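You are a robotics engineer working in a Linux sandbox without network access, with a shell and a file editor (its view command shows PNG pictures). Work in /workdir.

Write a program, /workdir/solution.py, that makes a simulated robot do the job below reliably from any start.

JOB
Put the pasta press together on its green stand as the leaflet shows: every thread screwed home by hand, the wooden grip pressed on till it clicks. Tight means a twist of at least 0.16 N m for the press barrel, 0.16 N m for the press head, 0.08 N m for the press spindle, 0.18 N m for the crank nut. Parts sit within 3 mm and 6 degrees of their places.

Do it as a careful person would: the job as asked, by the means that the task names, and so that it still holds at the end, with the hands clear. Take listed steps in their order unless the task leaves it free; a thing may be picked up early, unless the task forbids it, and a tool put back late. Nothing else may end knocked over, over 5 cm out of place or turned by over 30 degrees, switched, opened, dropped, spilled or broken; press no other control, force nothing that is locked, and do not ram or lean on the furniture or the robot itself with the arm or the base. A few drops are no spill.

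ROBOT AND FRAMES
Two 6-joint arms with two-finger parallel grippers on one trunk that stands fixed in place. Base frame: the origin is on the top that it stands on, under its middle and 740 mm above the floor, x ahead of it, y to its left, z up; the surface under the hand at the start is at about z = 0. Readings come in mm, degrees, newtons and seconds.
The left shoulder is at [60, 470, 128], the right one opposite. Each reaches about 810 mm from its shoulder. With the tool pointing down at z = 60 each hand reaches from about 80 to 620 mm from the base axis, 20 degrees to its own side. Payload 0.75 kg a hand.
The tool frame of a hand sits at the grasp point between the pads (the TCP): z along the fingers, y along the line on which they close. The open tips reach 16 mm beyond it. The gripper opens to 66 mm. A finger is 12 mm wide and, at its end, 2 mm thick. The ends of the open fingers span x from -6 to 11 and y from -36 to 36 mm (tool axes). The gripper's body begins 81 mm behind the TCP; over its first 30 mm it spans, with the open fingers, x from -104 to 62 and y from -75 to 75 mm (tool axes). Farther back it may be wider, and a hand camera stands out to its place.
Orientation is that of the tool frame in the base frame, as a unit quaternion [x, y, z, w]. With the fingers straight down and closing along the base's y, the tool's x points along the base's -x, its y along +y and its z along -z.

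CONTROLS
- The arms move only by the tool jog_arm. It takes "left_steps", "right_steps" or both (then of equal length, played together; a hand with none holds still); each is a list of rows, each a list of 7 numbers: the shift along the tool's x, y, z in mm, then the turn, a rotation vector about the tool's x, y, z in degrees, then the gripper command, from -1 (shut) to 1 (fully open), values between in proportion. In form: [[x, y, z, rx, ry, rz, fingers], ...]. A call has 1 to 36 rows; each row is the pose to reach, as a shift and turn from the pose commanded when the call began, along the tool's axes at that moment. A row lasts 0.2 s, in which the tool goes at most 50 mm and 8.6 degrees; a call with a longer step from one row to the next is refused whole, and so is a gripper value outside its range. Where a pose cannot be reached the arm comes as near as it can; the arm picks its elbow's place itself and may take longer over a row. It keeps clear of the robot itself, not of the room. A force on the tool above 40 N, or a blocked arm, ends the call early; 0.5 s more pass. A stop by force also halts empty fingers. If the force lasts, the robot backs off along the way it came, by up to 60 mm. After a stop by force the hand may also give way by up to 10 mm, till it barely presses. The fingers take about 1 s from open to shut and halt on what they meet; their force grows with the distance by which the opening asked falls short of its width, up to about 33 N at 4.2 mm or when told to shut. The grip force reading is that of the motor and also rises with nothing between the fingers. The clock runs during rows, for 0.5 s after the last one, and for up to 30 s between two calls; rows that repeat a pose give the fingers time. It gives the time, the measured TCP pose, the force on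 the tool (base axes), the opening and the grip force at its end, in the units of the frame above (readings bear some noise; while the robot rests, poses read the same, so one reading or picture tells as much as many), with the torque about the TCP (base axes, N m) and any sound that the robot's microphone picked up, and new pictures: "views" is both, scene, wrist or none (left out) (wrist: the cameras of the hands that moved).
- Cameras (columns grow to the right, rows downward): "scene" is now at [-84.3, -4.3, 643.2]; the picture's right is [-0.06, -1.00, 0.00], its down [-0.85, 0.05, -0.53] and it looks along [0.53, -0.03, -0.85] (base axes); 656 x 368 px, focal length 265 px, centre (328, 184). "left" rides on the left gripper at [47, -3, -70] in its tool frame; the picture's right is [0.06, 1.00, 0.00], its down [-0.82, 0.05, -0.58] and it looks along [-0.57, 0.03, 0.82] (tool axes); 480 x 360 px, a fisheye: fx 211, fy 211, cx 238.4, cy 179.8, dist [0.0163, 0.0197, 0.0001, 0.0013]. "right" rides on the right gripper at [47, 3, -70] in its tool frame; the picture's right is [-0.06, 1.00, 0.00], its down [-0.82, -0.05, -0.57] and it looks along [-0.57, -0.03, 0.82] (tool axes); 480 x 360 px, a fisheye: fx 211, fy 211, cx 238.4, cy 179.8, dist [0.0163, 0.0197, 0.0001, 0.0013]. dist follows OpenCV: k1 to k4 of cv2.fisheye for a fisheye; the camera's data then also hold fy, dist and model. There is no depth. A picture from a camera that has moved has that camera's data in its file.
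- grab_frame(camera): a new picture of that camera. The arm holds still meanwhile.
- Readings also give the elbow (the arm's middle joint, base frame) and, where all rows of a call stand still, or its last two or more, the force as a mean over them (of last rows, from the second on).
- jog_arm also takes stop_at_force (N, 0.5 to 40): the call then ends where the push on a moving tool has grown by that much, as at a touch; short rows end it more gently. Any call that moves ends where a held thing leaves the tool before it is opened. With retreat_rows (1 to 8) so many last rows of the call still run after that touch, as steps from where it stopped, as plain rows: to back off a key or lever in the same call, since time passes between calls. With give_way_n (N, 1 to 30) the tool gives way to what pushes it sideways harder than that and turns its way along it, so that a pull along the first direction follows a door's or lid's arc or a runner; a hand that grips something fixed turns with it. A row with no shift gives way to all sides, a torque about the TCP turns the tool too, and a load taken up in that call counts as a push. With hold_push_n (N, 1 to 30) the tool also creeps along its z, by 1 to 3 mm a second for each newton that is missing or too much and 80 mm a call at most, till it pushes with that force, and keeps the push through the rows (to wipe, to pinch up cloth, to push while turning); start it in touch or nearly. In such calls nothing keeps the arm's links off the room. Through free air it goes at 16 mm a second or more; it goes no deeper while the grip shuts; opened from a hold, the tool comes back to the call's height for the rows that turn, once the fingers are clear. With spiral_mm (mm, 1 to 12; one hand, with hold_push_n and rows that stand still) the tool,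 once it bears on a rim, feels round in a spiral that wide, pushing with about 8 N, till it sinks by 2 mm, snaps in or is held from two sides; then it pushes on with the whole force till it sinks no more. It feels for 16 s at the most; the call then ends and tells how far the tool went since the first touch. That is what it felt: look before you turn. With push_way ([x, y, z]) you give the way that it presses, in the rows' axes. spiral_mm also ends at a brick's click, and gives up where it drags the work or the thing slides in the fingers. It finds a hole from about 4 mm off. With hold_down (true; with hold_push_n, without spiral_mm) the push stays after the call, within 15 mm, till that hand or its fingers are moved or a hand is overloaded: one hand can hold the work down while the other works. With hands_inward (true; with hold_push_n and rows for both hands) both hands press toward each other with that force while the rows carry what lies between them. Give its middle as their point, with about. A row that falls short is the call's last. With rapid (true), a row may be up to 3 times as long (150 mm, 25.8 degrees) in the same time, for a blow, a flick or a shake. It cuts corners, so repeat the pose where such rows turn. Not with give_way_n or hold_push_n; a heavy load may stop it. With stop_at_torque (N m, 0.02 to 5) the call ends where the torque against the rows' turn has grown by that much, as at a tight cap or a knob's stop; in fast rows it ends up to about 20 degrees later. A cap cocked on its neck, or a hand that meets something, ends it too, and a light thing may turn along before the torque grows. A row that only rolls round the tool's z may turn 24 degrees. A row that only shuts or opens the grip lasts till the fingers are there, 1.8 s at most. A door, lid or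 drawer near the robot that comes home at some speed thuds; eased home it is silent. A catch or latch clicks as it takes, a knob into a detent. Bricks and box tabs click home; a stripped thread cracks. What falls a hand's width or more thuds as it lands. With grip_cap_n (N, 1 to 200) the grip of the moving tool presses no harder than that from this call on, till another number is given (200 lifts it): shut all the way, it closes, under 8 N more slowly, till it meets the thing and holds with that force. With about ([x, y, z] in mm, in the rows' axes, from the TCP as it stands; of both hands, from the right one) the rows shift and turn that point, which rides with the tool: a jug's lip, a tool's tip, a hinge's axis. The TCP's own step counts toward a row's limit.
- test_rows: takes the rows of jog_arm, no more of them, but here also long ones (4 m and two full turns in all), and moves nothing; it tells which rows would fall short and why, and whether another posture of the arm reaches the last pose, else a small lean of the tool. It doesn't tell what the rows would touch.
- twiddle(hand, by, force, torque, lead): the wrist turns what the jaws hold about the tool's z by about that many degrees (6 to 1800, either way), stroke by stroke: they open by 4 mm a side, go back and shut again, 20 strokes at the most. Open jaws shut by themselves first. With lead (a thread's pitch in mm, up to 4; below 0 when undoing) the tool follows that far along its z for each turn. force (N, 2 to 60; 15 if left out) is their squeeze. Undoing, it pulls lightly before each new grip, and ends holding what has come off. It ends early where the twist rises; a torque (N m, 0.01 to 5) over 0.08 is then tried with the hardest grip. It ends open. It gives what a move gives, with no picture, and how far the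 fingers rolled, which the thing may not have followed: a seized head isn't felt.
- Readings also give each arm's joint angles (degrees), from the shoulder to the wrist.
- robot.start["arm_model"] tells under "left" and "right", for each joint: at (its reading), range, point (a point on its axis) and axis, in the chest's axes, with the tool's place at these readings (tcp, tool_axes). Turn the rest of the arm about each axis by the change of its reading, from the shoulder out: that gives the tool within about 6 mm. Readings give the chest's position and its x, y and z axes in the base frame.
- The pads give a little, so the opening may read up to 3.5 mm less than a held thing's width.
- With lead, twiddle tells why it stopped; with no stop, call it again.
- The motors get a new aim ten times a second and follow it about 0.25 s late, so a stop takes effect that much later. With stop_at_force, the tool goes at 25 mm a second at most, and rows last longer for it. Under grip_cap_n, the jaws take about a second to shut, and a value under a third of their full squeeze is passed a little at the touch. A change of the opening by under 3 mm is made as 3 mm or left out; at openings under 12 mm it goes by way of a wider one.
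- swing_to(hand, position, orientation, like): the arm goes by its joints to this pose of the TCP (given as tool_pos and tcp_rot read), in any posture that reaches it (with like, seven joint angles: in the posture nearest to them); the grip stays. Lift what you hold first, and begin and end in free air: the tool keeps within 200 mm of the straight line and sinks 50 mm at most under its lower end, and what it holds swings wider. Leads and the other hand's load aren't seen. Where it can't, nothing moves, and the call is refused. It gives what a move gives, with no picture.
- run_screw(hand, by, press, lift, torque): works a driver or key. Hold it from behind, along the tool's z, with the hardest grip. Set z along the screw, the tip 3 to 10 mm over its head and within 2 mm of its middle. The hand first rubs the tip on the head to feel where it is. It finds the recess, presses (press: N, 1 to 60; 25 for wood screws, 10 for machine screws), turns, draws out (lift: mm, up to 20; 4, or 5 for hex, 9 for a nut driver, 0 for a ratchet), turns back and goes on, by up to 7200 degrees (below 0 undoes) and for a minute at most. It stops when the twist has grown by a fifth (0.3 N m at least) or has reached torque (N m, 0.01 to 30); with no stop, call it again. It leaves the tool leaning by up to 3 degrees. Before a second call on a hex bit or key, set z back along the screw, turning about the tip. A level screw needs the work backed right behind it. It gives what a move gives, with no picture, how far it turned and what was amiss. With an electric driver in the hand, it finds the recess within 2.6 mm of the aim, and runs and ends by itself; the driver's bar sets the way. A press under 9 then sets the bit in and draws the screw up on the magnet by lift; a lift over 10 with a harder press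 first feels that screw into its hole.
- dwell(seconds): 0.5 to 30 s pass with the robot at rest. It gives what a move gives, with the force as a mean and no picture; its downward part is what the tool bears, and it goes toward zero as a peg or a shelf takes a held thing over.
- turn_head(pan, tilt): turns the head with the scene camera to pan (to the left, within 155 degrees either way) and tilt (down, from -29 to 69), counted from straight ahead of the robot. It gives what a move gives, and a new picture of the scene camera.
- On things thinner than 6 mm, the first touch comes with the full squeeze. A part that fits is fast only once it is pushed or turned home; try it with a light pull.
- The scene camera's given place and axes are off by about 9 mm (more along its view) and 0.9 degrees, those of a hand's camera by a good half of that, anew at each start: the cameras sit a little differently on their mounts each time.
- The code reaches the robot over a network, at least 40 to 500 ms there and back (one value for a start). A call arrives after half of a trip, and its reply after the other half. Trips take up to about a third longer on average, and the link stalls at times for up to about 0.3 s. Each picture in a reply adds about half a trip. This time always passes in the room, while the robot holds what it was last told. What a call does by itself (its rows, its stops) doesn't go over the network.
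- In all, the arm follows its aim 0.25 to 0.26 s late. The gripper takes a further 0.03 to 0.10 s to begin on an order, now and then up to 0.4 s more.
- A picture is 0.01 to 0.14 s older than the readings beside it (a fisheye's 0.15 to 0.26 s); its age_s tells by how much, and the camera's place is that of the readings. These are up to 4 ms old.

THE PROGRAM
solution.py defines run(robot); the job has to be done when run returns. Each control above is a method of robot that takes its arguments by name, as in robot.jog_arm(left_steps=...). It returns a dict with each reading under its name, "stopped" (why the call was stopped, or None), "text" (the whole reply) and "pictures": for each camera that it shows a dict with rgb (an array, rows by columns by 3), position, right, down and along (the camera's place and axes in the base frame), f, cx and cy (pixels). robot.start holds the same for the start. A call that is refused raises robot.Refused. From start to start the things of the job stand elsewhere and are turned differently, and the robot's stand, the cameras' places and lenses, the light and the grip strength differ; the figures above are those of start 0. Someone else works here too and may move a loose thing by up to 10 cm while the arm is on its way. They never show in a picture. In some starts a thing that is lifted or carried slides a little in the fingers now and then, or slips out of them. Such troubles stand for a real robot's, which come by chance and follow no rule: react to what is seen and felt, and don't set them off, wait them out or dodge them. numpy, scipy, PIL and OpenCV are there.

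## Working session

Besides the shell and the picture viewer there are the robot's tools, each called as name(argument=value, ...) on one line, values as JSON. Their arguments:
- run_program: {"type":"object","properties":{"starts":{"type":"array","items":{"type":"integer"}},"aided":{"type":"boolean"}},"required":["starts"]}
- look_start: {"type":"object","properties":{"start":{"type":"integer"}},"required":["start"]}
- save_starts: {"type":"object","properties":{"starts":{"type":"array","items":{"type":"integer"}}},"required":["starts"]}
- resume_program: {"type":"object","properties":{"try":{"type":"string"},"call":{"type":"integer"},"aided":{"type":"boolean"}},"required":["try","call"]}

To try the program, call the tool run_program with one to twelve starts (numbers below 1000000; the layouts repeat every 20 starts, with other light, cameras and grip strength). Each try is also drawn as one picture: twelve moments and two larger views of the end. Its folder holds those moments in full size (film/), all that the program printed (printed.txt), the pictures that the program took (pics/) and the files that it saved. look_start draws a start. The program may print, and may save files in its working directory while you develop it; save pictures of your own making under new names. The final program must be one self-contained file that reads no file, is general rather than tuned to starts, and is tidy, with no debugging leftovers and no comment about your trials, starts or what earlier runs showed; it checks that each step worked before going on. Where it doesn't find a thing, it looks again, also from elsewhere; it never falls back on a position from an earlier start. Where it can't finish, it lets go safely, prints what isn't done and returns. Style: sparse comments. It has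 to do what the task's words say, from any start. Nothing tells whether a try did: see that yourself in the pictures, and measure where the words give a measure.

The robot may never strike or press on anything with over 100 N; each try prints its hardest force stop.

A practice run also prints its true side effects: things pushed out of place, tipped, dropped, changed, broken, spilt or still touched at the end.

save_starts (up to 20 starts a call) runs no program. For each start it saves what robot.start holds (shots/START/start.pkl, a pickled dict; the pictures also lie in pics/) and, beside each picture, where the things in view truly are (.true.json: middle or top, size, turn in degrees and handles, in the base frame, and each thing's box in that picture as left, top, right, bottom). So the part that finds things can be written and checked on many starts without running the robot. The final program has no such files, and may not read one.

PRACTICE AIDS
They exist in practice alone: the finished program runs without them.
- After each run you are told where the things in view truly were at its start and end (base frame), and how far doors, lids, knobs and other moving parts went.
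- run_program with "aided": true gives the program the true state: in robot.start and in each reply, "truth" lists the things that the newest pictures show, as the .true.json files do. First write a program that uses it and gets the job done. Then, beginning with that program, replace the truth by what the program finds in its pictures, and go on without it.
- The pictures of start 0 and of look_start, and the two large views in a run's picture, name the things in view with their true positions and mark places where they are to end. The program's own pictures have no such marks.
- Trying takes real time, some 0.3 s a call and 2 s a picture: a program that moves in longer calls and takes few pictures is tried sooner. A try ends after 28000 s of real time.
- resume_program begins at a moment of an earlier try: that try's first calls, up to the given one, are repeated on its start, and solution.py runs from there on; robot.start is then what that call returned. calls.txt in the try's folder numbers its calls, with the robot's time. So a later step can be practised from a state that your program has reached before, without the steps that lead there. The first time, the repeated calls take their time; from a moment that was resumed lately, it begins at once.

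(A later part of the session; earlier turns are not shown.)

```bash
cd /workdir/dev; cat m1_geometry.py m2*.py
```

```text
from collections import namedtuple
from contextlib import suppress
from functools import lru_cache
from itertools import product

import cv2
import numpy as np
from scipy.optimize import least_squares
from scipy.spatial import ConvexHull
from scipy.spatial.transform import Rotation

DEG = np.pi / 180
UP = np.array([0.0, 0.0, 1.0])


# ---------------------------------------------------------------- poses and kinematics

def unit(v):
    return v / np.maximum(np.linalg.norm(v, axis=-1, keepdims=True), 1e-9)


def wrap(angle, period=2 * np.pi):
    return (angle + period / 2) % period - period / 2


def rx(a):
    c, s = np.cos(a), np.sin(a)
    return np.array([[1, 0, 0], [0, c, -s], [0, s, c]])


def ry(a):
    c, s = np.cos(a), np.sin(a)
    return np.array([[c, 0, s], [0, 1, 0], [-s, 0, c]])


def rz(a):
    c, s = np.cos(a), np.sin(a)
    return np.array([[c, -s, 0], [s, c, 0], [0, 0, 1]])


def rotation(vector):
    return cv2.Rodrigues(np.array(vector, float))[0]


def frame(p=(0, 0, 0), R=np.eye(3)):
    T = np.eye(4)
    T[:3, :3], T[:3, 3] = R, p
    return T


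def inv(T):
    return frame(-T[:3, :3].T @ T[:3, 3], T[:3, :3].T)


def carry(T, X):
    return np.asarray(X, float) @ T[:3, :3].T + T[:3, 3]


def shifted(T, by):
    return frame(T[:3, 3] + by, T[:3, :3])


def backed(T, by):
    return shifted(T, -by * T[:3, 2])


def nudged(T, twist):
    """T shifted and turned about its own origin, in the outer frame's axes."""
    return frame(T[:3, 3] + twist[:3], rotation(twist[3:]) @ T[:3, :3])


def between(A, B):
    """The twist that nudges A into B."""
    return np.r_[B[:3, 3] - A[:3, 3], Rotation.from_matrix(B[:3, :3] @ A[:3, :3].T).as_rotvec()]


def spun(T, centre, angle):
    """T turned about the vertical through centre."""
    return frame(centre + rz(angle) @ (T[:3, 3] - centre), rz(angle) @ T[:3, :3])


def yaw_of(T):
    return np.arctan2(T[1, 0] - T[0, 1], T[0, 0] + T[1, 1])


def tilt_of(T):
    return np.arccos(np.clip(T[2, 2], -1, 1))


def pointing(azimuth, lean):
    """Fingers down, their tips leaning toward the azimuth."""
    return rz(azimuth) @ ry(np.pi - lean)


SIDE = {'left': 1.0, 'right': -1.0}
UPPER_ARM, FOREARM, HAND, BEND = 305.94, 300.0, 199.75, 11.31 * DEG
JOINT_LOW = np.array([-170, -95, 28, -165, 18, -168]) * DEG
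JOINT_HIGH = np.array([170, 65, 160, 165, 121, 168]) * DEG


def shoulder(hand):
    return np.array([60.0, 470.0 * SIDE[hand], 128.0])


class Linkage:
    """An arm's kinematics, in its usual elbow-up posture."""

    def __init__(self, hand, shift=0.0):
        self.mirror, self.base = -SIDE[hand], shoulder(hand) + shift

    def chain(self, q):
        """The tool's pose, a point on each joint's axis, and the axes."""
        m, base = self.mirror, self.base
        turret = rz(m * q[0])
        elbow = base + turret @ ry(q[1] + BEND)[:, 2] * UPPER_ARM
        fore = turret @ ry(q[1] + q[2]) @ rz(m * q[3])
        wrist = elbow + fore[:, 2] * FOREARM
        R = fore @ ry(q[4]) @ rz(m * q[5])
        axes = np.array([m * UP, turret[:, 1], turret[:, 1], m * fore[:, 2], fore[:, 1], m * R[:, 2]])
        return frame(wrist + R[:, 2] * HAND, R), np.array([base, base, elbow, elbow, wrist, wrist]), axes

    def forward(self, q):
        return self.chain(q)[0]

    def inverse(self, T):
        m, d = self.mirror, T[:3, 3] - T[:3, 2] * HAND - self.base
        c = np.clip((d @ d - UPPER_ARM ** 2 - FOREARM ** 2) / (2 * UPPER_ARM * FOREARM), -1, 1)
        bend, azimuth = np.arccos(c), np.arctan2(d[1], d[0])
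        rise = np.arctan2(np.hypot(d[0], d[1]), d[2]) - np.arctan2(FOREARM * np.sin(bend), UPPER_ARM + FOREARM * c)
        M = (rz(azimuth) @ ry(rise + bend)).T @ T[:3, :3]
        return np.array([m * azimuth, rise - BEND, bend + BEND, m * np.arctan2(M[1, 2], M[0, 2]),
                         np.arccos(np.clip(M[2, 2], -1, 1)), m * np.arctan2(M[2, 1], -M[2, 0])])


def leeway(q):
    """How far the joints are from the ends of their useful range."""
    return np.minimum(q - JOINT_LOW, JOINT_HIGH - q).min()
from m1_geometry import *


# ---------------------------------------------------------------- shapes, for seeing and for keeping clear

def stretch(a, b, out, step):
    n = max(1, int(np.linalg.norm(b - a) / step))
    return a + (b - a) * ((np.arange(n) + 0.5) / n)[:, None], np.tile(unit(b - a), (n, 1)), np.tile(out, (n, 1))


def circle(x, y, r, z, step):
    a = np.linspace(0, 2 * np.pi, max(10, int(2 * np.pi * r / step)), endpoint=False)
    out = np.stack([np.cos(a), np.sin(a), 0 * a], 1)
    return out * r + [x, y, z], np.stack([-out[:, 1], out[:, 0], 0 * a], 1), out


class Hull:
    def __init__(self, corners):
        corners = np.array(corners, float)
        hull = ConvexHull(corners)
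        N = hull.equations[:, :3]
        self.planes, self.faces = np.unique(hull.equations.round(6), axis=0), corners[hull.simplices]
        self.edges = [(*corners[np.delete(hull.simplices[i], k)], N[i], N[j])
                      for i, near in enumerate(hull.neighbors) for k, j in enumerate(near)
                      if j > i and N[i] @ N[j] < 0.999]

    def enter(self, eye, rays):
        rate, gap = rays @ self.planes[:, :3].T, -(self.planes[:, :3] @ eye + self.planes[:, 3])
        t = gap / np.where(np.abs(rate) < 1e-9, 1e-9, rate)
        first, last = np.where(rate < 0, t, 0).max(1), np.where(rate >= 0, t, np.inf).min(1)
        return np.where((first <= last) & (last > 0), first, np.inf)

    def outline(self, eye, step):
        for a, b, m, n in self.edges:
            if (m @ (eye - a) > 0) != (n @ (eye - a) > 0):
                yield stretch(a, b, m + n, step)

    def distance(self, X):
        return (X @ self.planes[:, :3].T + self.planes[:, 3]).max(1)

    def points(self, step):
        found = []
        for face in self.faces:
            a, b, c = np.roll(face, -1 - np.argmax(np.linalg.norm(face - np.roll(face, 1, 0), axis=1)), 0)
            n, m = (int(np.linalg.norm(v - a) / step) + 1 for v in (b, c))
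            found += [a + (b - a) * i / n + (c - a) * j / m
                      for i in range(n + 1) for j in range(m + 1) if i * m + j * n <= n * m]
        return np.array(found)


class Cone:
    def __init__(self, r0, z0, r1, z1, x=0):
        self.r0, self.z0, self.r1, self.z1, self.x = r0, z0, r1, z1, x
        self.slope = (r1 - r0) / (z1 - z0)

    def radius(self, z):
        return self.r0 + self.slope * (z - self.z0)

    def enter(self, eye, rays):
        dz = np.where(np.abs(rays[:, 2]) < 1e-9, 1e-9, rays[:, 2])
        first, last = np.sort([(self.z0 - eye[2]) / dz, (self.z1 - eye[2]) / dz], axis=0)
        first = np.maximum(first, 0)
        x, y, r = eye[0] - self.x, eye[1], self.radius(eye[2])
        A = rays[:, 0] ** 2 + rays[:, 1] ** 2 - (self.slope * dz) ** 2 + 1e-12
        B = x * rays[:, 0] + y * rays[:, 1] - r * self.slope * dz
        C = x * x + y * y - r * r
        root = B * B - A * C
        side = np.where(root >= 0, (-B - np.sqrt(np.abs(root))) / A, np.inf)
        t = np.where(A * first ** 2 + 2 * B * first + C <= 0, first, side)
        return np.where((t >= first) & (t <= last), t, np.inf)

    def outline(self, eye, step):
        for r, z, cap in ((self.r0, self.z0, -1), (self.r1, self.z1, 1)):
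            X, along, out = circle(self.x, 0, r, z, step)
            side = unit(out - self.slope * UP)
            keep = (((eye - X) * side).sum(1) > 0) != (cap * (eye[2] - z) > 0)
            yield X[keep], along[keep], side[keep] + cap * UP
        x, y = eye[0] - self.x, eye[1]
        ratio = self.radius(eye[2]) / max(np.hypot(x, y), 1e-9)
        if abs(ratio) < 1:
            for a in np.arctan2(y, x) + np.arccos(ratio) * np.array([-1, 1]):
                out = np.array([np.cos(a), np.sin(a), 0])
                yield stretch(out * self.r0 + [self.x, 0, self.z0], out * self.r1 + [self.x, 0, self.z1],
                              out - self.slope * UP, step)

    def distance(self, X):
        side = np.hypot(X[:, 0] - self.x, X[:, 1]) - self.radius(np.clip(X[:, 2], self.z0, self.z1))
        end = np.maximum(self.z0 - X[:, 2], X[:, 2] - self.z1)
        return np.where((side > 0) & (end > 0), np.hypot(side, end), np.maximum(side, end))

    def points(self, step):
        heights = np.linspace(self.z0, self.z1, int((self.z1 - self.z0) / step) + 2)
        return np.vstack([circle(self.x, 0, self.radius(z), z, step)[0] for z in heights])


def turned(*profile):
    return [Cone(*a, *b) for a, b in zip(profile, profile[1:]) if b[1] > a[1]]


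def box(x0, x1, y0, y1, z0, z1):
    return Hull([(x, y, z) for x in (x0, x1) for y in (y0, y1) for z in (z0, z1)])


class Shape:
    """Convex pieces, with rings and lines drawn on them. Blind pieces hide things but show no edges."""

    def __init__(self, pieces, rings=(), lines=(), blind=(), step=18):
        self.pieces, self.rings, self.lines = list(pieces), rings, lines
        self.solids = self.pieces + list(blind)
        self.cloud = np.unique(np.vstack([piece.points(step) for piece in self.solids]).round(1), axis=0)
        self.middle = (self.cloud.min(0) + self.cloud.max(0)) / 2
        self.size = np.linalg.norm(self.cloud - self.middle, axis=1).max() + 1

    def enter(self, eye, rays):
        return np.min([piece.enter(eye, rays) for piece in self.solids], axis=0)

    def distance(self, X):
        return np.min([piece.distance(X) for piece in self.solids], axis=0)

    def outline(self, eye, step):
        """Visible edge points, their directions, their outward normals, and which lie on the silhouette."""
        rims = [s for piece in self.pieces for s in piece.outline(eye, step)]
        marks = [circle(*ring, step) for ring in self.rings]
        marks += [stretch(np.array(a, float), np.array(b, float), np.ones(3), step) for a, b in self.lines]
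        X, along, out = (np.concatenate(a) for a in zip(*rims, *marks))
        drawn = np.arange(len(X)) >= sum(len(s[0]) for s in rims)
        normal = unit(np.cross(X - eye, along))
        normal *= np.where((normal * out).sum(1) < 0, -1, 1)[:, None]
        far = np.linalg.norm(X - eye, axis=1)
        behind = self.enter(eye, unit(X + np.where(drawn[:, None], 0, 0.4) * normal - eye))
        keep = behind > far + np.where(drawn, -1, 8)
        return X[keep], along[keep], normal[keep], np.isinf(behind[keep])


def fingertips(gap):
    """The fingers' edges near their tips, as the hand's own camera sees them."""
    trace = np.array([(13.8, 13.4, -10), (8.8, 1.2, 15.9), (8.8, 0, 15.9), (-1.25, 0, 15.9), (-10.3, 2.5, -10)])
    sides = [(trace + [0, gap / 2, 0]) * [1, side, 1] for side in (-1, 1)]
    return Shape([], lines=[(t[i], t[i + 1]) for t in sides for i in (0, 2, 3)], blind=[box(-1, 1, -1, 1, -1, 1)])


@lru_cache(None)
def fingers(gap):
    tip, middle = (16.3, (-1.7, 9.2), (-0.3, 1.7)), (-10, (-11, 14.3), (2, 13.9))
    root, rail = (-45, (-28, 22), (4, 28)), (-76, (-34, 24), (4, 30))
    return Shape([Hull([(x, side * (gap / 2 + y), z) for z, xs, ys in sections for x in xs for y in ys])
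                  for side in (-1, 1) for sections in ((tip, middle), (middle, root), (root, rail))], step=14)


GRIPPER = Shape([box(-34, 34, -77, 77, -105, -75), box(-37, 28, -36, 36, -215, -105),
                 box(-117, -34, -32, 32, -130, -95), box(34, 64, -12, 12, -92, -66)], step=24)


def corners(half, z):
    return [(half, half, z), (-half, half, z), (-half, -half, z), (half, -half, z)]


def loop(points):
    return list(zip(points, points[1:] + points[:1]))


CRANK_THROW = 76.3
SQUARE = Shape([], blind=[box(-5.25, 5.25, -5.25, 5.25, 59, 70), Cone(3.9, 70, 3.9, 84.3)],
               lines=loop(corners(5.25, 59)) + loop(corners(5.25, 70)) + list(zip(corners(5.25, 59), corners(5.25, 70))))
SHAPES = {
    'die': Shape(turned((20.65, 0), (20.65, 15.3), (19.9, 16))),
    'barrel': Shape(turned((29.7, 0), (29.7, 12.5), (22.6, 29.2), (22.6, 55.7), (23.2, 55.7), (23.2, 85),
                           (23.3, 85), (23.3, 104.7))),
    'piston': Shape(turned((18.7, 0), (18.7, 61), (17.7, 62))),
    'head': Shape(turned((28, 0), (28.7, 0.7), (28.7, 18.7), (25.5, 21.1), (13.1, 21.1), (13.1, 33.8)),
                  rings=[(0, 0, 7.9, 33.8)]),
    'spindle': Shape(turned((5.6, 0), (6.6, 1.5), (6.6, 40.4), (12.5, 40.4), (12.5, 57.8), (11.6, 58.7))
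                     + turned((3.8, 70.3), (3.8, 83.8), (3.2, 84.6)), blind=turned((7.2, 58.7), (7.2, 70.3))),
    'crank': Shape([Cone(14.9, 0, 14.9, 12), Cone(3.8, 9, 3.8, 34, x=CRANK_THROW),
                    Hull([(x, y * side, z) for x, y in ((0, 8.9), (85.5, 8.9), (88, 6.4)) for side in (-1, 1) for z in (0, 9)])],
                   lines=loop(corners(6.1, 12))),
    'nut': Shape(turned((11.7, 0), (12.7, 1), (12.7, 13), (11.7, 14)), rings=[(0, 0, 3.6, 14)]),
    'grip': Shape(turned((8.3, 0), (9.6, 15), (12.2, 34.4), (11.8, 45.5), (8.2, 52))),
    'holder': Shape(turned((30.6, 0), (31.6, 1), (31.6, 31), (30.6, 32)), rings=[(0, 0, 7.4, 32)]),
    'stand': Shape([box(-59.05, 59.05, -86.9, 86.9, 0, 10.2), Cone(25.4, 82.4, 25.4, 94), Cone(40, 68.2, 40, 82.4),
                    box(-18.6, 18.6, 53.5, 68.8, 10.2, 81), box(-18.6, 18.6, -68.8, -53.5, 10.2, 81)],
                   rings=[(x, y, 7, 12.4) for x in (-46.15, 46.15) for y in (-74.15, 74.15)],
                   blind=[box(-15, 15, -60, 60, 68.2, 82.4)]),
    'leaflet': Shape([Hull([(x + dx, y, z) for x, z in ((0, 0), (135, 265)) for dx in (0, 3) for y in (-210, 210)])]),
    'mast': Shape([Cone(58, 0, 58, 50), Hull([(x + dx, y, z) for x, z in ((0, 0), (-70, 640))
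                                              for dx in (-30, 30) for y in (-30, 30)])]),
    'column': Shape(turned((31, 0), (31, 200), (16, 200), (16, 260))),
    'forearm': Shape(turned((38, 0), (38, FOREARM)), step=60),
    'foot': Shape(turned((110, 0), (110, 25), (70, 25), (70, 170))),
}
SHAPES['bridge'] = Shape(SHAPES['stand'].solids[1:])


@lru_cache(None)
def at_rest(name, pitch, roll=0):
    """A thing's pose when it is turned by these degrees and touches the table, its middle over the origin."""
    shape, R = SHAPES[name], ry(pitch * DEG) @ rx(roll * DEG)
    lowest = min((piece.points(4) @ R[2]).min() for piece in shape.solids)
    return frame((*-(R @ shape.middle)[:2], -lowest), R)
```

```bash
cd /workdir/dev; cat m3*.py
```

```text
from m2_shapes import *


# ---------------------------------------------------------------- pictures

def sample(image, uv):
    flat = np.asarray(uv, np.float32).reshape(len(uv), -1, 2)
    found = cv2.remap(image, flat[..., 0], flat[..., 1], cv2.INTER_LINEAR, borderMode=cv2.BORDER_REPLICATE)
    return found.reshape(*uv.shape[:-1], -1)


class View:
    """A picture of a hand's camera, placed by the arm's calibration."""

    def __init__(self, arm, picture):
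        self.arm, self.rgb, self.q, self.gap = arm, picture['rgb'], arm.read_joints, arm.gap
        self.focal = np.array([picture['f'], picture['fy']])
        self.centre = np.array([picture['cx'], picture['cy']])
        self.bend = np.array([*picture['dist'][::-1], 1.0])
        self.fingers = fingers(round(self.gap))
        r, g, b = np.moveaxis(self.rgb.astype(np.float32) / 130, 2, 0)
        self.features = np.dstack([(r + g + b) / 3, 1.6 * (r - g), 0.8 * (r + g) - 1.6 * b])
        self.place()
        self.load = [(SHAPES[arm.held], self.tool @ inv(arm.grasp))] if arm.held else []
        self.masks = colours(self)

    def place(self):
        self.tool = self.arm.links.forward(self.q + self.arm.errors[:6])
        self.pose = self.tool @ nudged(self.arm.mount, self.arm.errors[6:12])
        self.eye = self.pose[:3, 3]

    def project(self, X):
        v = (np.asarray(X, float) - self.eye) @ self.pose[:3, :3]
        r = np.maximum(np.hypot(v[..., 0], v[..., 1]), 1e-9)
        angle = np.arctan2(r, v[..., 2])
        return v[..., :2] * (angle * np.polyval(self.bend, angle ** 2) / r)[..., None] * self.focal + self.centre

    def rays(self, uv):
        m = (np.asarray(uv, float) - self.centre) / self.focal
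        angle = r = np.maximum(np.hypot(m[..., 0], m[..., 1]), 1e-9)
        for _ in range(8):
            angle = r / np.polyval(self.bend, angle ** 2)
        return np.concatenate([m * (np.sin(angle) / r)[..., None], np.cos(angle)[..., None]], -1) @ self.pose[:3, :3].T

    def point_at(self, uv, z):
        rays = self.rays(uv)
        return self.eye + rays * (z - self.eye[2]) / np.minimum(rays[..., 2:], -1e-3)

    def inside(self, uv):
        corner = np.array(self.rgb.shape[1::-1])
        return ((uv > 3) & (uv < corner - 4)).all(-1) & (np.linalg.norm(uv - self.centre, axis=-1) < 222)

    def depth(self, rays, bodies):
        """How far each ray runs before it meets one of the (shape, pose) bodies."""
        depth = np.full(len(rays), np.inf)
        for shape, T in bodies:
            to = carry(T, shape.middle) - self.eye
            near = rays @ to > np.sqrt(to @ to - shape.size ** 2) if to @ to > shape.size ** 2 else depth > 0
            if near.any():
                depth[near] = np.minimum(depth[near], shape.enter(carry(inv(T), self.eye), rays[near] @ T[:3, :3]))
        return depth

    def free(self, bodies):
        """A mask of the pixels that show neither the fingers, nor their load, nor these bodies."""
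        height, width = self.rgb.shape[:2]
        grid = np.dstack(np.meshgrid(np.arange(1.5, width, 4), np.arange(1.5, height, 4)))
        uv = grid.reshape(-1, 2)
        free = self.inside(uv) & np.isinf(self.depth(self.rays(uv), [*bodies, *self.load, (self.fingers, self.tool)]))
        return cv2.resize(free.reshape(grid.shape[:2]).astype(np.float32), (width, height))

    def step(self, shape, T, spacing=3.2):
        return spacing * np.linalg.norm(carry(T, shape.middle) - self.eye) / self.focal[0]

    def contour(self, shape, T, others, spacing=3.2):
        """The edges that this view shows of a body: points, pixels moved per mm, pixels, normals, silhouette."""
        X, along, out, outer = shape.outline(carry(inv(T), self.eye), self.step(shape, T, spacing))
        X, along, out = carry(T, X), along @ T[:3, :3].T, out @ T[:3, :3].T
        uv, far = self.project(X), np.linalg.norm(X - self.eye, axis=1)
        keep = self.inside(uv)
        for side in (-1, 1):
            keep &= self.depth(unit(X + side * out * far[:, None] / 130 - self.eye), others) > far - 1 + 3 * (side > 0)
        normal = unit(self.project(X + 0.1 * along) - uv)[:, ::-1] * [1, -1]
        gain = ((self.project(X + 0.1 * out) - uv) * normal).sum(1)[:, None] * 10
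        return X[keep], (out * np.abs(gain))[keep], uv[keep], (normal * np.sign(gain))[keep], outer[keep]

    def edges(self, uv, normal, reach):
        """Offsets and weights of the edges found along each normal."""
        s = np.arange(-reach - 1, reach + 1.01, 0.5)
        across = (normal[:, ::-1] * [1, -1])[:, None, None] * np.array([-1.3, 0, 1.3])[:, None]
        f = sample(self.features, uv[:, None, None] + s[:, None, None] * normal[:, None, None] + across).mean(2)
        slope = np.linalg.norm(f[:, 3:-1] - f[:, 1:-3], axis=2)
        a, b, c = slope[:, :-2], slope[:, 1:-1], slope[:, 2:]
        offset = s[3:-3] + 0.25 * np.clip((c - a) / np.maximum(2 * b - a - c, 1e-6), -1, 1)
        weight = b ** 3 / (b ** 2 + 0.05 ** 2) / np.maximum(slope.max(1, keepdims=True), 1e-6)
        return offset, weight * ((b >= a) & (b > c))


def spread(shift, turn, axes=np.eye(3), about=(0, 0, 0)):
    """Columns of twists that say how far a pose may be off: mm along the axes, degrees about them through a point."""
    basis = np.zeros((6, 6))
    basis[:3, :3], basis[3:, 3:] = axes * shift, axes * turn * DEG
    basis[:3, 3:] = np.cross(about, basis[3:, 3:].T).T
    return basis


class Fit:
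    """A body's pose, fitted to the edges in a view or a list of views, from a guess with a given spread."""

    def __init__(self, views, shape, guess, basis, others=(), reach=6, hidden=True):
        self.views = views if isinstance(views, list) else [views]
        self.view, self.camera, self.shape, self.pose = self.views[0], self.views[0].pose, shape, guess
        self.hiding = {view: list(others) + [(view.fingers, view.tool)] * hidden for view in self.views}
        self.score, self.count, self.covariance, self.surprise = 0.0, 0, basis @ basis.T, np.inf
        x = np.zeros(basis.shape[1])
        for span in [r for r in (24, 12, 6) if r <= reach] + [3, 3]:
            found = [(X, gain, *view.edges(uv, normal, span))
                     for view, (X, gain, uv, normal, _) in self.contours() if len(X) >= 8]
            if not found:
                return
            X, gain, offset, weight = map(np.concatenate, zip(*found))
            J = np.hstack([gain, np.cross(X - self.pose[:3, 3], gain)]) @ basis
            step = np.zeros(len(x))
            for width in span * np.array([0.55, 0.42, 0.33, 0.27]):
                p = weight * np.exp(-0.5 * ((offset - (J @ step)[:, None]) / width) ** 2)
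                total = p.sum(1)
                trust = total / (total + 0.08) / width ** 2 / 3
                H = (J.T * trust) @ J + np.eye(len(x))
                step = np.linalg.solve(H, (J.T * trust) @ ((p * offset).sum(1) / np.maximum(total, 1e-9)) - x)
            x += step
            self.pose = nudged(guess, basis @ x)
        self.score, self.count = np.minimum(total * 1.5, 1).mean(), len(X)
        self.covariance, self.surprise = basis @ np.linalg.solve(H, basis.T), np.linalg.norm(x)

    def contours(self):
        return [(view, view.contour(self.shape, self.pose, self.hiding[view])) for view in self.views]


def fuse(fits):
    """The mean pose of several fits, each trusted where it is sure."""
    floor = spread(0.5, 0.2)
    weights = [np.linalg.inv(fit.covariance + floor @ floor) for fit in fits]
    pull = sum(w @ between(fits[0].pose, fit.pose) for w, fit in zip(weights, fits))
    return nudged(fits[0].pose, np.linalg.solve(sum(weights), pull))


# ---------------------------------------------------------------- finding things

# Each loose thing's colour, and the ways it comes to rest, as pitch or (pitch, roll): the usual one first.
LOOSE = {
    'die': ('copper', [(0,), (90,)]),
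    'barrel': ('brass', [(94,), (0,), (180,)]),
    'piston': ('blue', [(0,), (90,)]),
    'head': ('brass', [(0,), (90,), (134,), (180,)]),
    'spindle': ('steel', [(90,)]),
    'crank': ('red', [(0,), (6, 90), (6, -90), (-14, 180)]),
    'nut': ('brass', [(0,), (90,)]),
    'grip': ('brown', [(83.6,), (0,), (180,)]),
    'holder': ('wood', [(0,)]),
}


def over_table(X):
    return (np.abs(X[..., :2] - [280, 0]) < [370, 560]).all(-1)


def colours(view):
    """Masks of the colours of the job's things, judged against the table's colour."""
    f = np.log(cv2.GaussianBlur(view.rgb, (0, 0), 0.7).astype(np.float32) + 6)
    light, red, blue = f.mean(2), f[..., 0] - f[..., 1], f[..., 2] - f[..., 1]
    grid = np.dstack(np.meshgrid(np.arange(0, f.shape[1], 6), np.arange(0, f.shape[0], 6))).reshape(-1, 2)
    ground = view.inside(grid) & over_table(view.point_at(grid, 0))
    u, v = grid[ground if ground.sum() > 200 else view.inside(grid)].T
    table = light[v, u] >= np.percentile(light[v, u], 70)
    light, red, blue = (c - np.median(c[v[table], u[table]]) for c in (light, red, blue))
    slope = [cv2.Sobel(light, cv2.CV_32F, *order, scale=1 / 8) for order in ((1, 0), (0, 1))]
    shine = cv2.morphologyEx(light, cv2.MORPH_TOPHAT, cv2.getStructuringElement(cv2.MORPH_ELLIPSE, (9, 9)))
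    glint = (np.hypot(*[s - cv2.medianBlur(s, 5) for s in slope]) / 0.057 + shine / 0.34) ** 2
    coppery = (red > 0.33) & (red > -0.6 * blue) | (red > 0.12) & (view.rgb[..., 0] > 244)
    plain = (np.abs(red) < 0.2) & (blue > -0.25)
    return {
        'brass': (blue < -0.36) & (red > 0.0) & (red < -0.6 * blue) & (light > -1.9),
        'copper': coppery & (blue < -0.15) & (red < -2.2 * blue) & (light > -1.3),
        'red': (red > 0.45) & (red > -2.5 * blue),
        'blue': (blue > 0.25) & (red < -0.15) & (light > -1.7),
        'brown': (red > 0.15) & (red < 0.7) & (blue < 0.03) & (red > -1.0 * blue) & (light < -0.5),
        'wood': (red > 0.07) & (red < 0.35) & (blue < -0.08) & (blue > -0.42) & (light > -1.1),
        'green': (red < -0.12) & (blue < 0.12) & (light < -0.4),
        'steel': glint / (glint + 1) * plain,
    }


def patches(mask, least=12):
    """Pixel coordinates of each patch in a mask."""
    mask = cv2.morphologyEx(mask.astype(np.uint8), cv2.MORPH_OPEN, np.ones((3, 3)))
    count, labels, stats, _ = cv2.connectedComponentsWithStats(cv2.morphologyEx(mask, cv2.MORPH_CLOSE, np.ones((3, 3))))
    return [np.argwhere(labels == i)[:, ::-1] for i in range(1, count) if stats[i, cv2.CC_STAT_AREA] >= least]


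def share(view, colour, uv):
    """The share of these pixels that show a colour."""
    uv = uv[view.inside(uv)]
    return sample(view.masks[colour].astype(np.float32), uv).mean() if len(uv) else 0.0


def spot_stand(view):
    """The best fit of the stand round a brass ring on green, in a view that may be off by degrees."""
    fits = []
    for patch in patches(view.masks['brass'], 30):
        ring = view.point_at(patch, 90)
        centre = (ring.min(0) + ring.max(0)) / 2
        if not 38 < np.ptp(ring, axis=0).max() < 80 or not over_table(centre):
            continue
        if share(view, 'green', view.project(circle(*centre[:2], 34, 82, 8)[0])) < 0.45:
            continue
        for yaw in np.array([0, 15, -15, 30, -30, 45, -45, 60, -60, 75, -75, 90]) * DEG:
            fits.append(Fit(view, SHAPES['stand'], frame(centre * [1, 1, 0], rz(yaw)), spread(10, (4, 4, 6)), reach=12))
            if fits[-1].score > 0.7:
                break
    return max(fits, key=lambda fit: fit.score * min(1, fit.count / 150), default=None)


def spot_leaflet(views, others):
    """The leaflet's pose: a search for its pale face before a darker ground, then a fit of its edges."""
    grid = np.stack(np.meshgrid(np.arange(380, 660, 12.0), np.arange(-330, 331, 12.0), np.arange(-20, 21, 5) * DEG), -1)
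    grid = grid.reshape(-1, 3)
    edge = [(y, 1.0, 0, 1) for y in np.linspace(-190, 190, 7)]
    edge += [(210 * side, t, side, 0) for side in (-1, 1) for t in (0.5, 0.7, 0.9)]
    votes = np.zeros(len(grid))
    for view in views:
        grey = np.log(cv2.GaussianBlur(view.features[..., 0], (0, 0), 1.5) + 0.05)
        free = view.free(others)
        shades = []
        for out in (-9, 9):
            x, y, z = np.transpose([(135 * (t + up * out / 297), y + side * out, 265 * (t + up * out / 297))
                                    for y, t, side, up in edge])
            c, s = np.cos(grid[:, 2:]), np.sin(grid[:, 2:])
            uv = view.project(np.stack([grid[:, :1] + c * x - s * y, grid[:, 1:2] + s * x + c * y, z + 0 * c], -1))
            shades.append(np.where(sample(free, uv)[..., 0] > 0.99, sample(grey, uv)[..., 0], np.nan))
        votes += np.nansum(np.clip(shades[0] - shades[1], 0, 0.5) - 0.2, axis=1)
    x, y, yaw = grid[np.argmax(votes)]
    pose = frame((x, y, 0), rz(yaw))
    for reach in (12, 6):
        fits = [Fit(view, SHAPES['leaflet'], pose, spread((8, 8, 0.5), (0.2, 0.5, 3)), others, reach) for view in views]
        fits = [fit for fit in fits if fit.score > 0.6]
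        if sum(fit.count for fit in fits) < 150:
            return None
        pose = fuse(fits)
    return pose


def likeness(name, fit):
    """How well a fit's edges and colours match a thing, and how much of the thing is in view."""
    colour, contrasts, counts, whole = LOOSE[name][0], [], [], 0
    for view, (_, _, uv, normal, outer) in fit.contours():
        whole += len(fit.shape.outline(carry(inv(fit.pose), view.eye), view.step(fit.shape, fit.pose))[0])
        uv, normal = uv[outer], normal[outer]
        contrasts.append(share(view, colour, uv - 2.5 * normal) - share(view, colour, uv + 3 * normal))
        counts.append(len(uv))
    if sum(counts) < 6:
        return 0.0, 0.0
    return fit.score * np.clip(0.4 + np.average(contrasts, weights=counts), 0, 1), fit.count / whole


def blots(view, name, free, height, least=0.9):
    """Where patches of a thing's colour and size meet a level, each as points."""
    for patch in patches(view.masks[LOOSE[name][0]] & (free > 0.5)):
        ground = view.point_at(patch, height)
        far = np.linalg.norm(ground.mean(0) - view.eye)
        width = np.linalg.norm(np.ptp(patch, axis=0)) * far / view.focal[0]
        if over_table(ground.mean(0)) and far < 560 and least < width / SHAPES[name].size < 3.2:
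            yield ground


def spot(view, name, others, free):
    """Fits of a thing, resting the usual way, at the patches of its colour, with their likeness."""
    shape, rest, found = SHAPES[name], at_rest(name, *LOOSE[name][1][0]), []
    for ground in blots(view, name, free, 6 if name == 'crank' else carry(rest, shape.middle)[2]):
        centre, long = ground.mean(0), np.linalg.eigh(np.cov(ground[:, :2].T))[1][:, 1]
        for yaw in np.arctan2(long[1], long[0]) + np.array([0, np.pi] if rest[2, 2] < 1 or name == 'crank' else [0]):
            guess = frame(centre * [1, 1, 0], rz(yaw)) @ rest
            fit = Fit(view, shape, guess, spread((6, 6, 0.7), (0.2, 0.2, 10), about=centre - guess[:3, 3]), others,
                      reach=12 if np.linalg.norm(centre - view.eye) < 260 else 6)
            like, part = likeness(name, fit)
            found.append((like * min(1, part + 0.25), fit))
    return found


def spot_anyhow(views, name, others, place):
    """The likeness and pose of a thing that lies in any way on a place, from close views."""
    shape, found = SHAPES[name], []
    for way in LOOSE[name][1] + [(25,)] * (name in ('die', 'head', 'nut')):
        plain = name != 'crank' and way[0] % 180 == 0
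        for yaw in np.arange(0, 1 if plain else 360, 20 if shape.size > 40 else 30) * DEG:
            guess = frame(place, rz(yaw)) @ at_rest(name, *way)
            for slack in (1, 0.5):
                basis = spread(slack * np.array([7, 7, 3]), slack * np.array([7, 7, 12]), about=guess[:3, :3] @ shape.middle)
                fit = Fit(views, shape, guess, basis, others, reach=12 * slack)
                like, part = likeness(name, fit)
                found.append((like * min(1, part + 0.5), fit.pose))
                if like < 0.4:
                    break
                guess = fit.pose
    return max(found, key=lambda result: result[0])


def spot_spindle(views, others, floor, centre, half, yaws, cell=2.0):
    """The spindle mirrors the table, so it is found by its glints, in a map drawn from all views."""
    def correlate(image, template):
        return cv2.matchTemplate(image.astype(np.float32), template.astype(np.float32), cv2.TM_CCORR)

    xs, ys = (middle + np.arange(-side - 52, side + 52.1, cell) for middle, side in zip(centre, half))
    ground = np.dstack(np.meshgrid(xs, ys, 12.5))
    ground[..., 2] += floor(ground)
    chart, weights = 0, 0.01
    for view in views:
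        uv, far = view.project(ground), np.linalg.norm(ground - view.eye, axis=2)
        free = sample(cv2.erode(view.free(others), np.ones((7, 7))), uv)[..., 0] * view.inside(uv)
        weight = free * (250 * (view.eye[2] - 12.5) / far ** 2) ** 4
        glints = cv2.GaussianBlur(view.masks['steel'], (0, 0), 0.8 * view.focal[0] / far.min())
        chart, weights = chart + weight * sample(glints, uv)[..., 0], weights + weight
    chart = chart / weights
    x, y = np.meshgrid(*[np.arange(-52, 52.1, cell)] * 2)
    best = (0.0, frame())
    for yaw in yaws:
        pose = frame(R=rz(yaw) @ ry(np.pi / 2)) @ frame((0, 0, -42))
        local = carry(inv(pose), np.stack([x, y, 0 * x], -1).reshape(-1, 3))
        gap = SHAPES['spindle'].distance(local)
        look = np.interp(gap, [-2, 2, 7], [1, 0.25, 0]) * np.interp(local[:, 2], [38, 42, 70, 74], [1, 0.7, 0.7, 0.5])
        look, near = look.reshape(x.shape), gap.reshape(x.shape) < 14
        look = (look - look[near].mean()) * near
        power = correlate(chart ** 2, near) - correlate(chart, near) ** 2 / near.sum()
        match = correlate(chart, look / np.linalg.norm(look)) / np.sqrt(np.maximum(power, 0) + 0.06 ** 2 * near.sum())
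        j, i = np.unravel_index(match.argmax(), match.shape)
        if match[j, i] > best[0]:
            best = (match[j, i], shifted(pose, (xs[i] + 52, ys[j] + 52, 12.5)))
    return best[0], shifted(best[1], floor(carry(best[1], (0, 0, 50))) * UP)


def square_yaw(sightings):
    """The turn of the spindle's square, from the sharpness of its edges in several (view, spindle's place)."""
    yaws, shifts = np.arange(0, 90, 1.5) * DEG, np.dstack(np.meshgrid(*[np.arange(-1.5, 1.6, 0.5)] * 2)).reshape(-1, 1, 2)
    votes = np.zeros(len(yaws))
    for view, place in sightings:
        for i, yaw in enumerate(yaws):
            _, _, uv, normal, _ = view.contour(SQUARE, frame(place, rz(yaw)), [(view.fingers, view.tool)], 1.3)
            sides = [sample(view.features, uv + shifts + side * normal)[..., 0] for side in (-0.7, 0.7)]
            votes[i] += np.sqrt(np.abs(sides[0] - sides[1])).mean(1).max()
    peak = np.maximum(votes - np.percentile(votes, 75), 0)
    return np.angle(peak @ np.exp(4j * yaws)) / 4


# ---------------------------------------------------------------- calibration

# Likely sizes of an arm's errors: joint offsets, the camera mount's shift and turn, the base's shift.
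ERROR_SIZE = np.r_[np.array([0.8, 0.5, 0.5, 2.5, 2.5, 2.5]) * DEG, 5, 5, 5, np.full(3, 0.5 * DEG), 8, 6, 1.5]


def calibrate(arms, stand, stand_fits, tip_fits):
    """Solves for each arm's errors, and returns the stand's pose."""
    def sighting(fit, shift, turn):
        noise = spread(shift, turn, about=fit.camera[:3, 3] - fit.pose[:3, 3])
        weight = np.linalg.inv(np.linalg.cholesky(fit.covariance + noise @ noise.T))
        return fit.view, fit.camera, fit.pose, weight

    def unpack(x):
        errors = {arm: x[3 + 15 * i:18 + 15 * i] * ERROR_SIZE for i, arm in enumerate(arms)}
        return errors, nudged(stand, np.array([x[0] * 30, x[1] * 30, 0, 0, 0, x[2] * 0.1]))

    def misfit(x):
        errors, place = unpack(x)
        mounts = {arm: inv(nudged(arm.mount, errors[arm][6:12])) for arm in arms}
        out = [x]
        for view, camera, seen, weight in stands:
            tool = Linkage(view.arm.hand, errors[view.arm][12:]).forward(view.q + errors[view.arm][:6])
            out.append(weight @ between(seen, camera @ mounts[view.arm] @ inv(tool) @ place))
        for view, camera, seen, weight in tips:
            out.append(weight @ between(seen, camera @ mounts[view.arm]))
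        return np.concatenate(out)

    stands, tips = [sighting(fit, 0.4, 0.09) for fit in stand_fits], [sighting(fit, 0.2, 0.1) for fit in tip_fits]
    start = np.concatenate([np.zeros(3)] + [arm.errors / ERROR_SIZE for arm in arms])
    errors, place = unpack(least_squares(misfit, start, loss='soft_l1', f_scale=2, max_nfev=12).x)
    for arm in arms:
        arm.correct(errors[arm])
    return place
```

```bash
cd /workdir/dev; cat m4*.py
```

```text
from m3_vision import *


# ---------------------------------------------------------------- motion

WALLS = np.array([680.0, 590.0])


class Trouble(Exception):
    """A step did not go as planned."""


class Room:
    """Where things are believed to be."""

    def __init__(self):
        self.poses, self.last_seen, self.heard = {}, {}, ''
        self.fixtures = [(SHAPES['mast'], frame())] + [(SHAPES['foot'], frame(shoulder(h) * [1, 1, 0])) for h in SIDE]

    def bodies(self, skip=()):
        return self.fixtures + [(SHAPES[name], T) for name, T in self.poses.items() if name not in skip]

    def cover(self, skip=()):
        """The bodies that hide whatever lies on the table or on the stand's plate."""
        return self.bodies(['stand', *skip]) + [(SHAPES['bridge'], self.poses['stand'])]

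    def floor(self, X):
        return 10.2 * (np.abs(carry(inv(self.poses['stand']), X)[..., :2]) < [59, 87]).all(-1)

    def forget(self, name):
        self.last_seen[name] = carry(self.poses.pop(name), SHAPES[name].middle)

    def clearance(self, X, skip=(), table=True, most=40, extra=()):
        least = min(X[:, 2].min(), *(WALLS - np.abs(X[:, :2]).max(0)), most) if table else most
        low, high = X.min(0), X.max(0)
        for shape, T in [*self.bodies(skip), *extra]:
            middle = carry(T, shape.middle)
            if np.linalg.norm(middle - np.clip(middle, low, high)) < shape.size + least:
                near = X[((X - middle) ** 2).sum(1) < (shape.size + max(least, 0)) ** 2]
                if len(near):
                    least = min(least, shape.distance(carry(inv(T), near)).min())
        return least


OPEN = 66.0
SAG = np.array([0, 0.95, 0.48, 0, 0, 0]) * DEG
FRICTION = np.array([0.15, 0.6, 0.4, 0.18, 0.18, 0.18]) * DEG
NIMBLE = np.array([0.4, 0, 0, 1, 1, 0])
TWISTY = np.array([0.1, 0.1, 0.1, 0.6, 0.6, 1])
STILL = np.eye(4)


def slide(A, B, step, turn=6.0):
    """Poses along the straight way from A to B, without A."""
    twist = between(A, B)
    n = int(max(np.linalg.norm(twist[:3]) / step, np.linalg.norm(twist[3:]) / DEG / turn)) + 1
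    return [nudged(A, twist * i / n) for i in range(1, n + 1)]


class Arm:
    """One arm. Poses are true ones; joint errors, sag and friction are made up for in the commands."""

    def __init__(self, robot, room, hand):
        self.robot, self.room, self.hand, self.other = robot, room, hand, None
        self.nominal, self.links = Linkage(hand), Linkage(hand)
        self.errors, self.trim, self.way = np.zeros(15), np.zeros(6), np.zeros(6)
        self.opening, self.view, self.parked = OPEN, None, False
        self.held, self.grasp, self.width = None, None, 0.0
        self.note(robot.start)
        picture = robot.start['pictures'][hand]
        axes = Rotation.from_matrix(np.transpose([picture['right'], picture['down'], picture['along']]))
        self.mount = inv(self.read_pose) @ frame(picture['position'], axes.as_matrix())
        self.aim = self.read_joints
        self.command = self.nominal.forward(self.aim - 0.7 * self.lag(self.aim))

    def correct(self, errors):
        self.aim = self.aim + errors[:6] - self.errors[:6]
        self.errors, self.links = errors, Linkage(self.hand, errors[12:])

    def note(self, reply):
        h = self.hand
        self.read_pose = frame(reply[h + '_tool_pos'], Rotation.from_quat(reply[h + '_tcp_rot']).as_matrix())
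        self.read_joints, self.gap = self.nominal.inverse(self.read_pose), reply[h + '_finger_gap']
        self.force = np.array(reply.get(h + '_mean force', reply[h + '_contact_force']))
        self.torque, self.stopped = np.array(reply[h + '_wrist_torque']), reply.get('stopped')
        self.text = reply.get('text', '')
        self.room.heard += f" {reply.get('heard') or ''}"

    @property
    def joints(self):
        return self.read_joints + self.errors[:6]

    @property
    def tool(self):
        return self.links.forward(self.joints)

    @property
    def target(self):
        return self.links.forward(self.aim)

    @property
    def load(self):
        """The pose of the held part."""
        return self.tool @ inv(self.grasp)

    @property
    def foot(self):
        """The held part's origin in the tool's frame."""
        return inv(self.grasp)[:3, 3]

    def bodies(self, load=True):
        tool, at, _ = self.links.chain(self.joints)
        x, y, z = unit(at[4] - at[2])
        forearm = frame(at[2], pointing(np.arctan2(y, x), np.arccos(-z)))
        own = [(GRIPPER, tool), (fingers(round(self.gap)), tool), (SHAPES['forearm'], forearm)]
        return own + [(SHAPES[self.held], self.load)] if self.held and load else own

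    def lag(self, q):
        """How far the joints come to rest from their command, by weight and by friction."""
        reach = np.linalg.norm((self.links.forward(q)[:3, 3] - shoulder(self.hand))[:2])
        return (SAG - FRICTION * self.way) * [1, reach / 450, 1, 1, 1, 1]

    def commanded(self, q):
        self.way = np.clip(self.way + (q - self.aim) / (0.1 * DEG), -1, 1)
        self.aim = q
        return self.nominal.forward(q - self.errors[:6] - self.lag(q) + self.trim)

    def play(self, path, opening=None, hold=0, look=False, **options):
        """Runs a path of joint vectors, one a row."""
        self.opening = self.opening if opening is None else opening
        steps, last = [], self.command
        for q in list(path) + [path[-1] if len(path) else self.aim] * max(hold, 2 * look):
            steps += [(T, q, self.way) for T in slide(last, self.commanded(q), 49, 8.5)]
            last = steps[-1][0]
        for first in range(0, len(steps), 36):
            batch, start = steps[first:first + 36], self.command
            rows = [between(STILL, inv(start) @ T) / [1, 1, 1, DEG, DEG, DEG] for T, _, _ in batch]
            rows = [[*row.round(3).tolist(), float(2 * self.opening / OPEN - 1)] for row in rows]
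            if look and first + 36 >= len(steps):
                options['views'] = 'wrist'
            reply = self.robot.jog_arm(**{self.hand + '_steps': rows}, **options)
            self.note(reply)
            self.command = batch[-1][0]
            if self.stopped:
                self.resume(start, batch)
                break
        if self.held and self.gap < 5:
            name, self.held = self.held, None
            self.room.last_seen[name] = self.tool[:3, 3]
            raise Trouble(f'the {name} slipped out of the fingers')
        if self.held and self.gap < self.width - 8:
            self.grasp, self.width = inv(shifted(self.load, -18 * UP)) @ self.tool, self.gap
            raise Trouble(f'the {self.held} has slid far in the fingers')
        if look:
            self.look(reply.get('pictures'))

    def look(self, pictures=None):
        self.view = View(self, (pictures or self.robot.grab_frame(camera=self.hand)['pictures'])[self.hand])

    def resume(self, start, batch):
        """After a stop the command stands where the tool got to along the rows."""
        ways = [(T, q, way) for before, (after, q, way) in zip([start] + [step[0] for step in batch], batch)
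                for T in slide(before, after, 0.5, 0.5)]
        self.command, _, self.way = min(ways, key=lambda step: np.linalg.norm(
            between(step[0], self.read_pose) * [1, 1, 1, 300, 300, 300]))
        if 'now the measured one' in self.text:
            self.command = self.read_pose
        self.aim = self.joints

    def follow(self, poses, **options):
        self.play([self.links.inverse(T) for T in poses], **options)

    def line(self, T, step=12.0, **options):
        self.follow(slide(self.target, T, step), **options)

    def grip(self, opening, **options):
        self.play([], opening, hold=max(1, options.pop('hold', 0)), **options)

    def cloud(self, opening=None):
        parts = [GRIPPER.cloud, fingers(round(self.opening if opening is None else opening)).cloud]
        if self.held:
            parts.append(carry(inv(self.grasp), SHAPES[self.held].cloud))
        return np.vstack(parts)

    def clearance(self, path, cloud, extra=()):
        """The least distance of hand and forearm from the room's things along a path of joint vectors."""
        chains = [self.links.chain(q) for q in path]
        hand = np.vstack([carry(T, cloud) for T, _, _ in chains])
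        links = np.vstack([np.linspace(at[2], at[4], 8) for _, at, _ in chains])
        return min(self.room.clearance(hand, extra=extra), self.room.clearance(links, most=78, extra=extra) - 38)

    def sweep(self, a, b, step=32.0):
        """Joint vectors from a to b, eased in and out, without a."""
        poses = [self.links.forward(q) for q in np.linspace(a, b, 7)]
        twists = np.array([between(A, B) for A, B in zip(poses, poses[1:])])
        rate = np.maximum(np.linalg.norm(twists[:, :3], axis=1) / step, np.linalg.norm(twists[:, 3:], axis=1) / DEG / 7.6)
        n = int(6 * rate.max()) + 1
        pace = np.cumsum([0.5] + [1] * (n - 1) + [0.5, 0.15])
        return [a + (b - a) * t for t in pace / pace[-1]]

    def route(self, T):
        """A path of joint vectors to T, round whatever is in the way, or None."""
        start, goal, cloud, other = self.aim, self.links.inverse(T), self.cloud(), self.other.bodies()
        ends = [(self.links.forward(q)[:3, 3], self.clearance([q], cloud, other)) for q in (start, goal)]

        def free(a, b, margin):
            for q in self.sweep(a, b, 12 + margin / 2):
                at = self.links.forward(q)[:3, 3]
                need = min(margin, *(room - 1 + margin / 80 * np.linalg.norm(at - end) for end, room in ends))
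                if self.clearance([q], cloud, other) < need:
                    return False
            return True

        def aside(q, by, back=0, twist=0):
            pose = backed(shifted(self.links.forward(q), by), back)
            return np.clip(self.links.inverse(pose) + twist, JOINT_LOW, JOINT_HIGH)

        def joined(stops):
            return [q for a, b in zip(stops, stops[1:]) for q in self.sweep(a, b)]

        detours = [[]] + [stops for by in (50, 100, 170) for stops in (
            [aside((start + goal) / 2, by * UP)], [aside(goal, 0, by)], [aside(start, 0, by)],
            [aside(start, by * UP), aside(goal, by * UP)])]
        for stops in detours:
            if all(free(a, b, 20) for a, b in zip([start] + stops, stops + [goal])):
                return joined([start, *stops, goal])

        # Grow random branches from both ends until two of them can be joined.
        rng, trees = np.random.default_rng(0), ([[start]], [[goal]])
        for turn in range(500):
            mine, theirs, margin = trees[turn % 2], trees[1 - turn % 2], 16 if turn < 150 else 9
            branch = mine[rng.integers(len(mine)) // rng.integers(1, 3)]
            q = aside(branch[-1], rng.normal((0, 0, 30), 40), rng.uniform(0, 50), rng.normal(0, 0.3, 6) * TWISTY)
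            if free(branch[-1], q, margin):
                mine.append(branch + [q])
                near = min(theirs, key=lambda way: np.linalg.norm(way[-1] - q) + 0.2 * len(way))
                if free(q, near[-1], margin):
                    return joined((branch + [q] + near[::-1])[::-1 if turn % 2 else 1])
        return None

    def travel(self, T, **options):
        path = self.route(T)
        if path is None:
            raise Trouble(f'the {self.hand} arm has no free way')
        self.trim, self.parked = np.zeros(6), False
        self.play(path, **options)
        if self.stopped or np.linalg.norm(between(self.tool, T)[:3]) > 25:
            raise Trouble(f'the {self.hand} arm was stopped on its way')
        self.aim = self.joints
        self.command = self.commanded(self.aim)

    def draw_back(self):
        """Moves up or back if that gives the hand more room."""
        def room(T):
            path = [self.links.inverse(pose) for pose in slide(self.tool, T, 15)]
            grazes = self.clearance(path, GRIPPER.cloud) < min(6, self.clearance([self.joints], GRIPPER.cloud) - 1)
            return -np.inf if grazes or leeway(path[-1]) < -5 * DEG else min(35, self.clearance(path[-1:], self.cloud()))

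        best = max([self.tool, shifted(self.tool, 45 * UP), backed(self.tool, 35), shifted(self.tool, 20 * UP)], key=room)
        self.line(best, 6)

    def steer(self, point, by):
        """The change of base and wrist joints that shifts a point of the tool sideways."""
        tool, at, axes = self.links.chain(self.aim)
        J = np.cross(axes, carry(tool, point) - at).T[:2] * NIMBLE
        return J.T @ np.linalg.solve(J @ J.T + 100 * np.eye(2), by[:2]) * NIMBLE

    def settle(self, T, point, across=1.0, height=2.0):
        """Corrects the command until a point of the tool is where it would be at T.
        Shoulder and elbow move in jerks, so the last bit is left to the other joints."""
        goal = self.links.inverse(T)
        for turn in range(7):
            miss = carry(T, point) - carry(self.tool, point)
            aside, tilt = np.linalg.norm(miss[:2]), np.linalg.norm(between(self.tool, T)[3:])
            rough = turn < 4 and (aside > 4 or abs(miss[2]) > height or tilt > 2 * DEG)
            if not rough and aside < across:
                break
            self.amend(0.8 * (goal - self.joints) if rough else 0.85 * self.steer(point, miss))
            self.trim, self.aim = self.trim + self.aim - goal, goal
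            self.play([], hold=1)
        self.trim, self.aim = self.trim + self.aim - goal, goal

    def amend(self, change):
        self.way, self.trim = np.clip(self.way + change / (0.1 * DEG), -1, 1), self.trim + change

    def lower(self, T, point, step=1.8):
        """Sinks in short steps until a point of the tool is as low as it would be at T, steering it into line."""
        for _ in range(12):
            miss = carry(T, point) - carry(self.tool, point)
            if miss[2] > -step / 2:
                break
            self.amend(0.7 * self.steer(point, miss))
            self.follow([shifted(self.target, -step * UP)])
```

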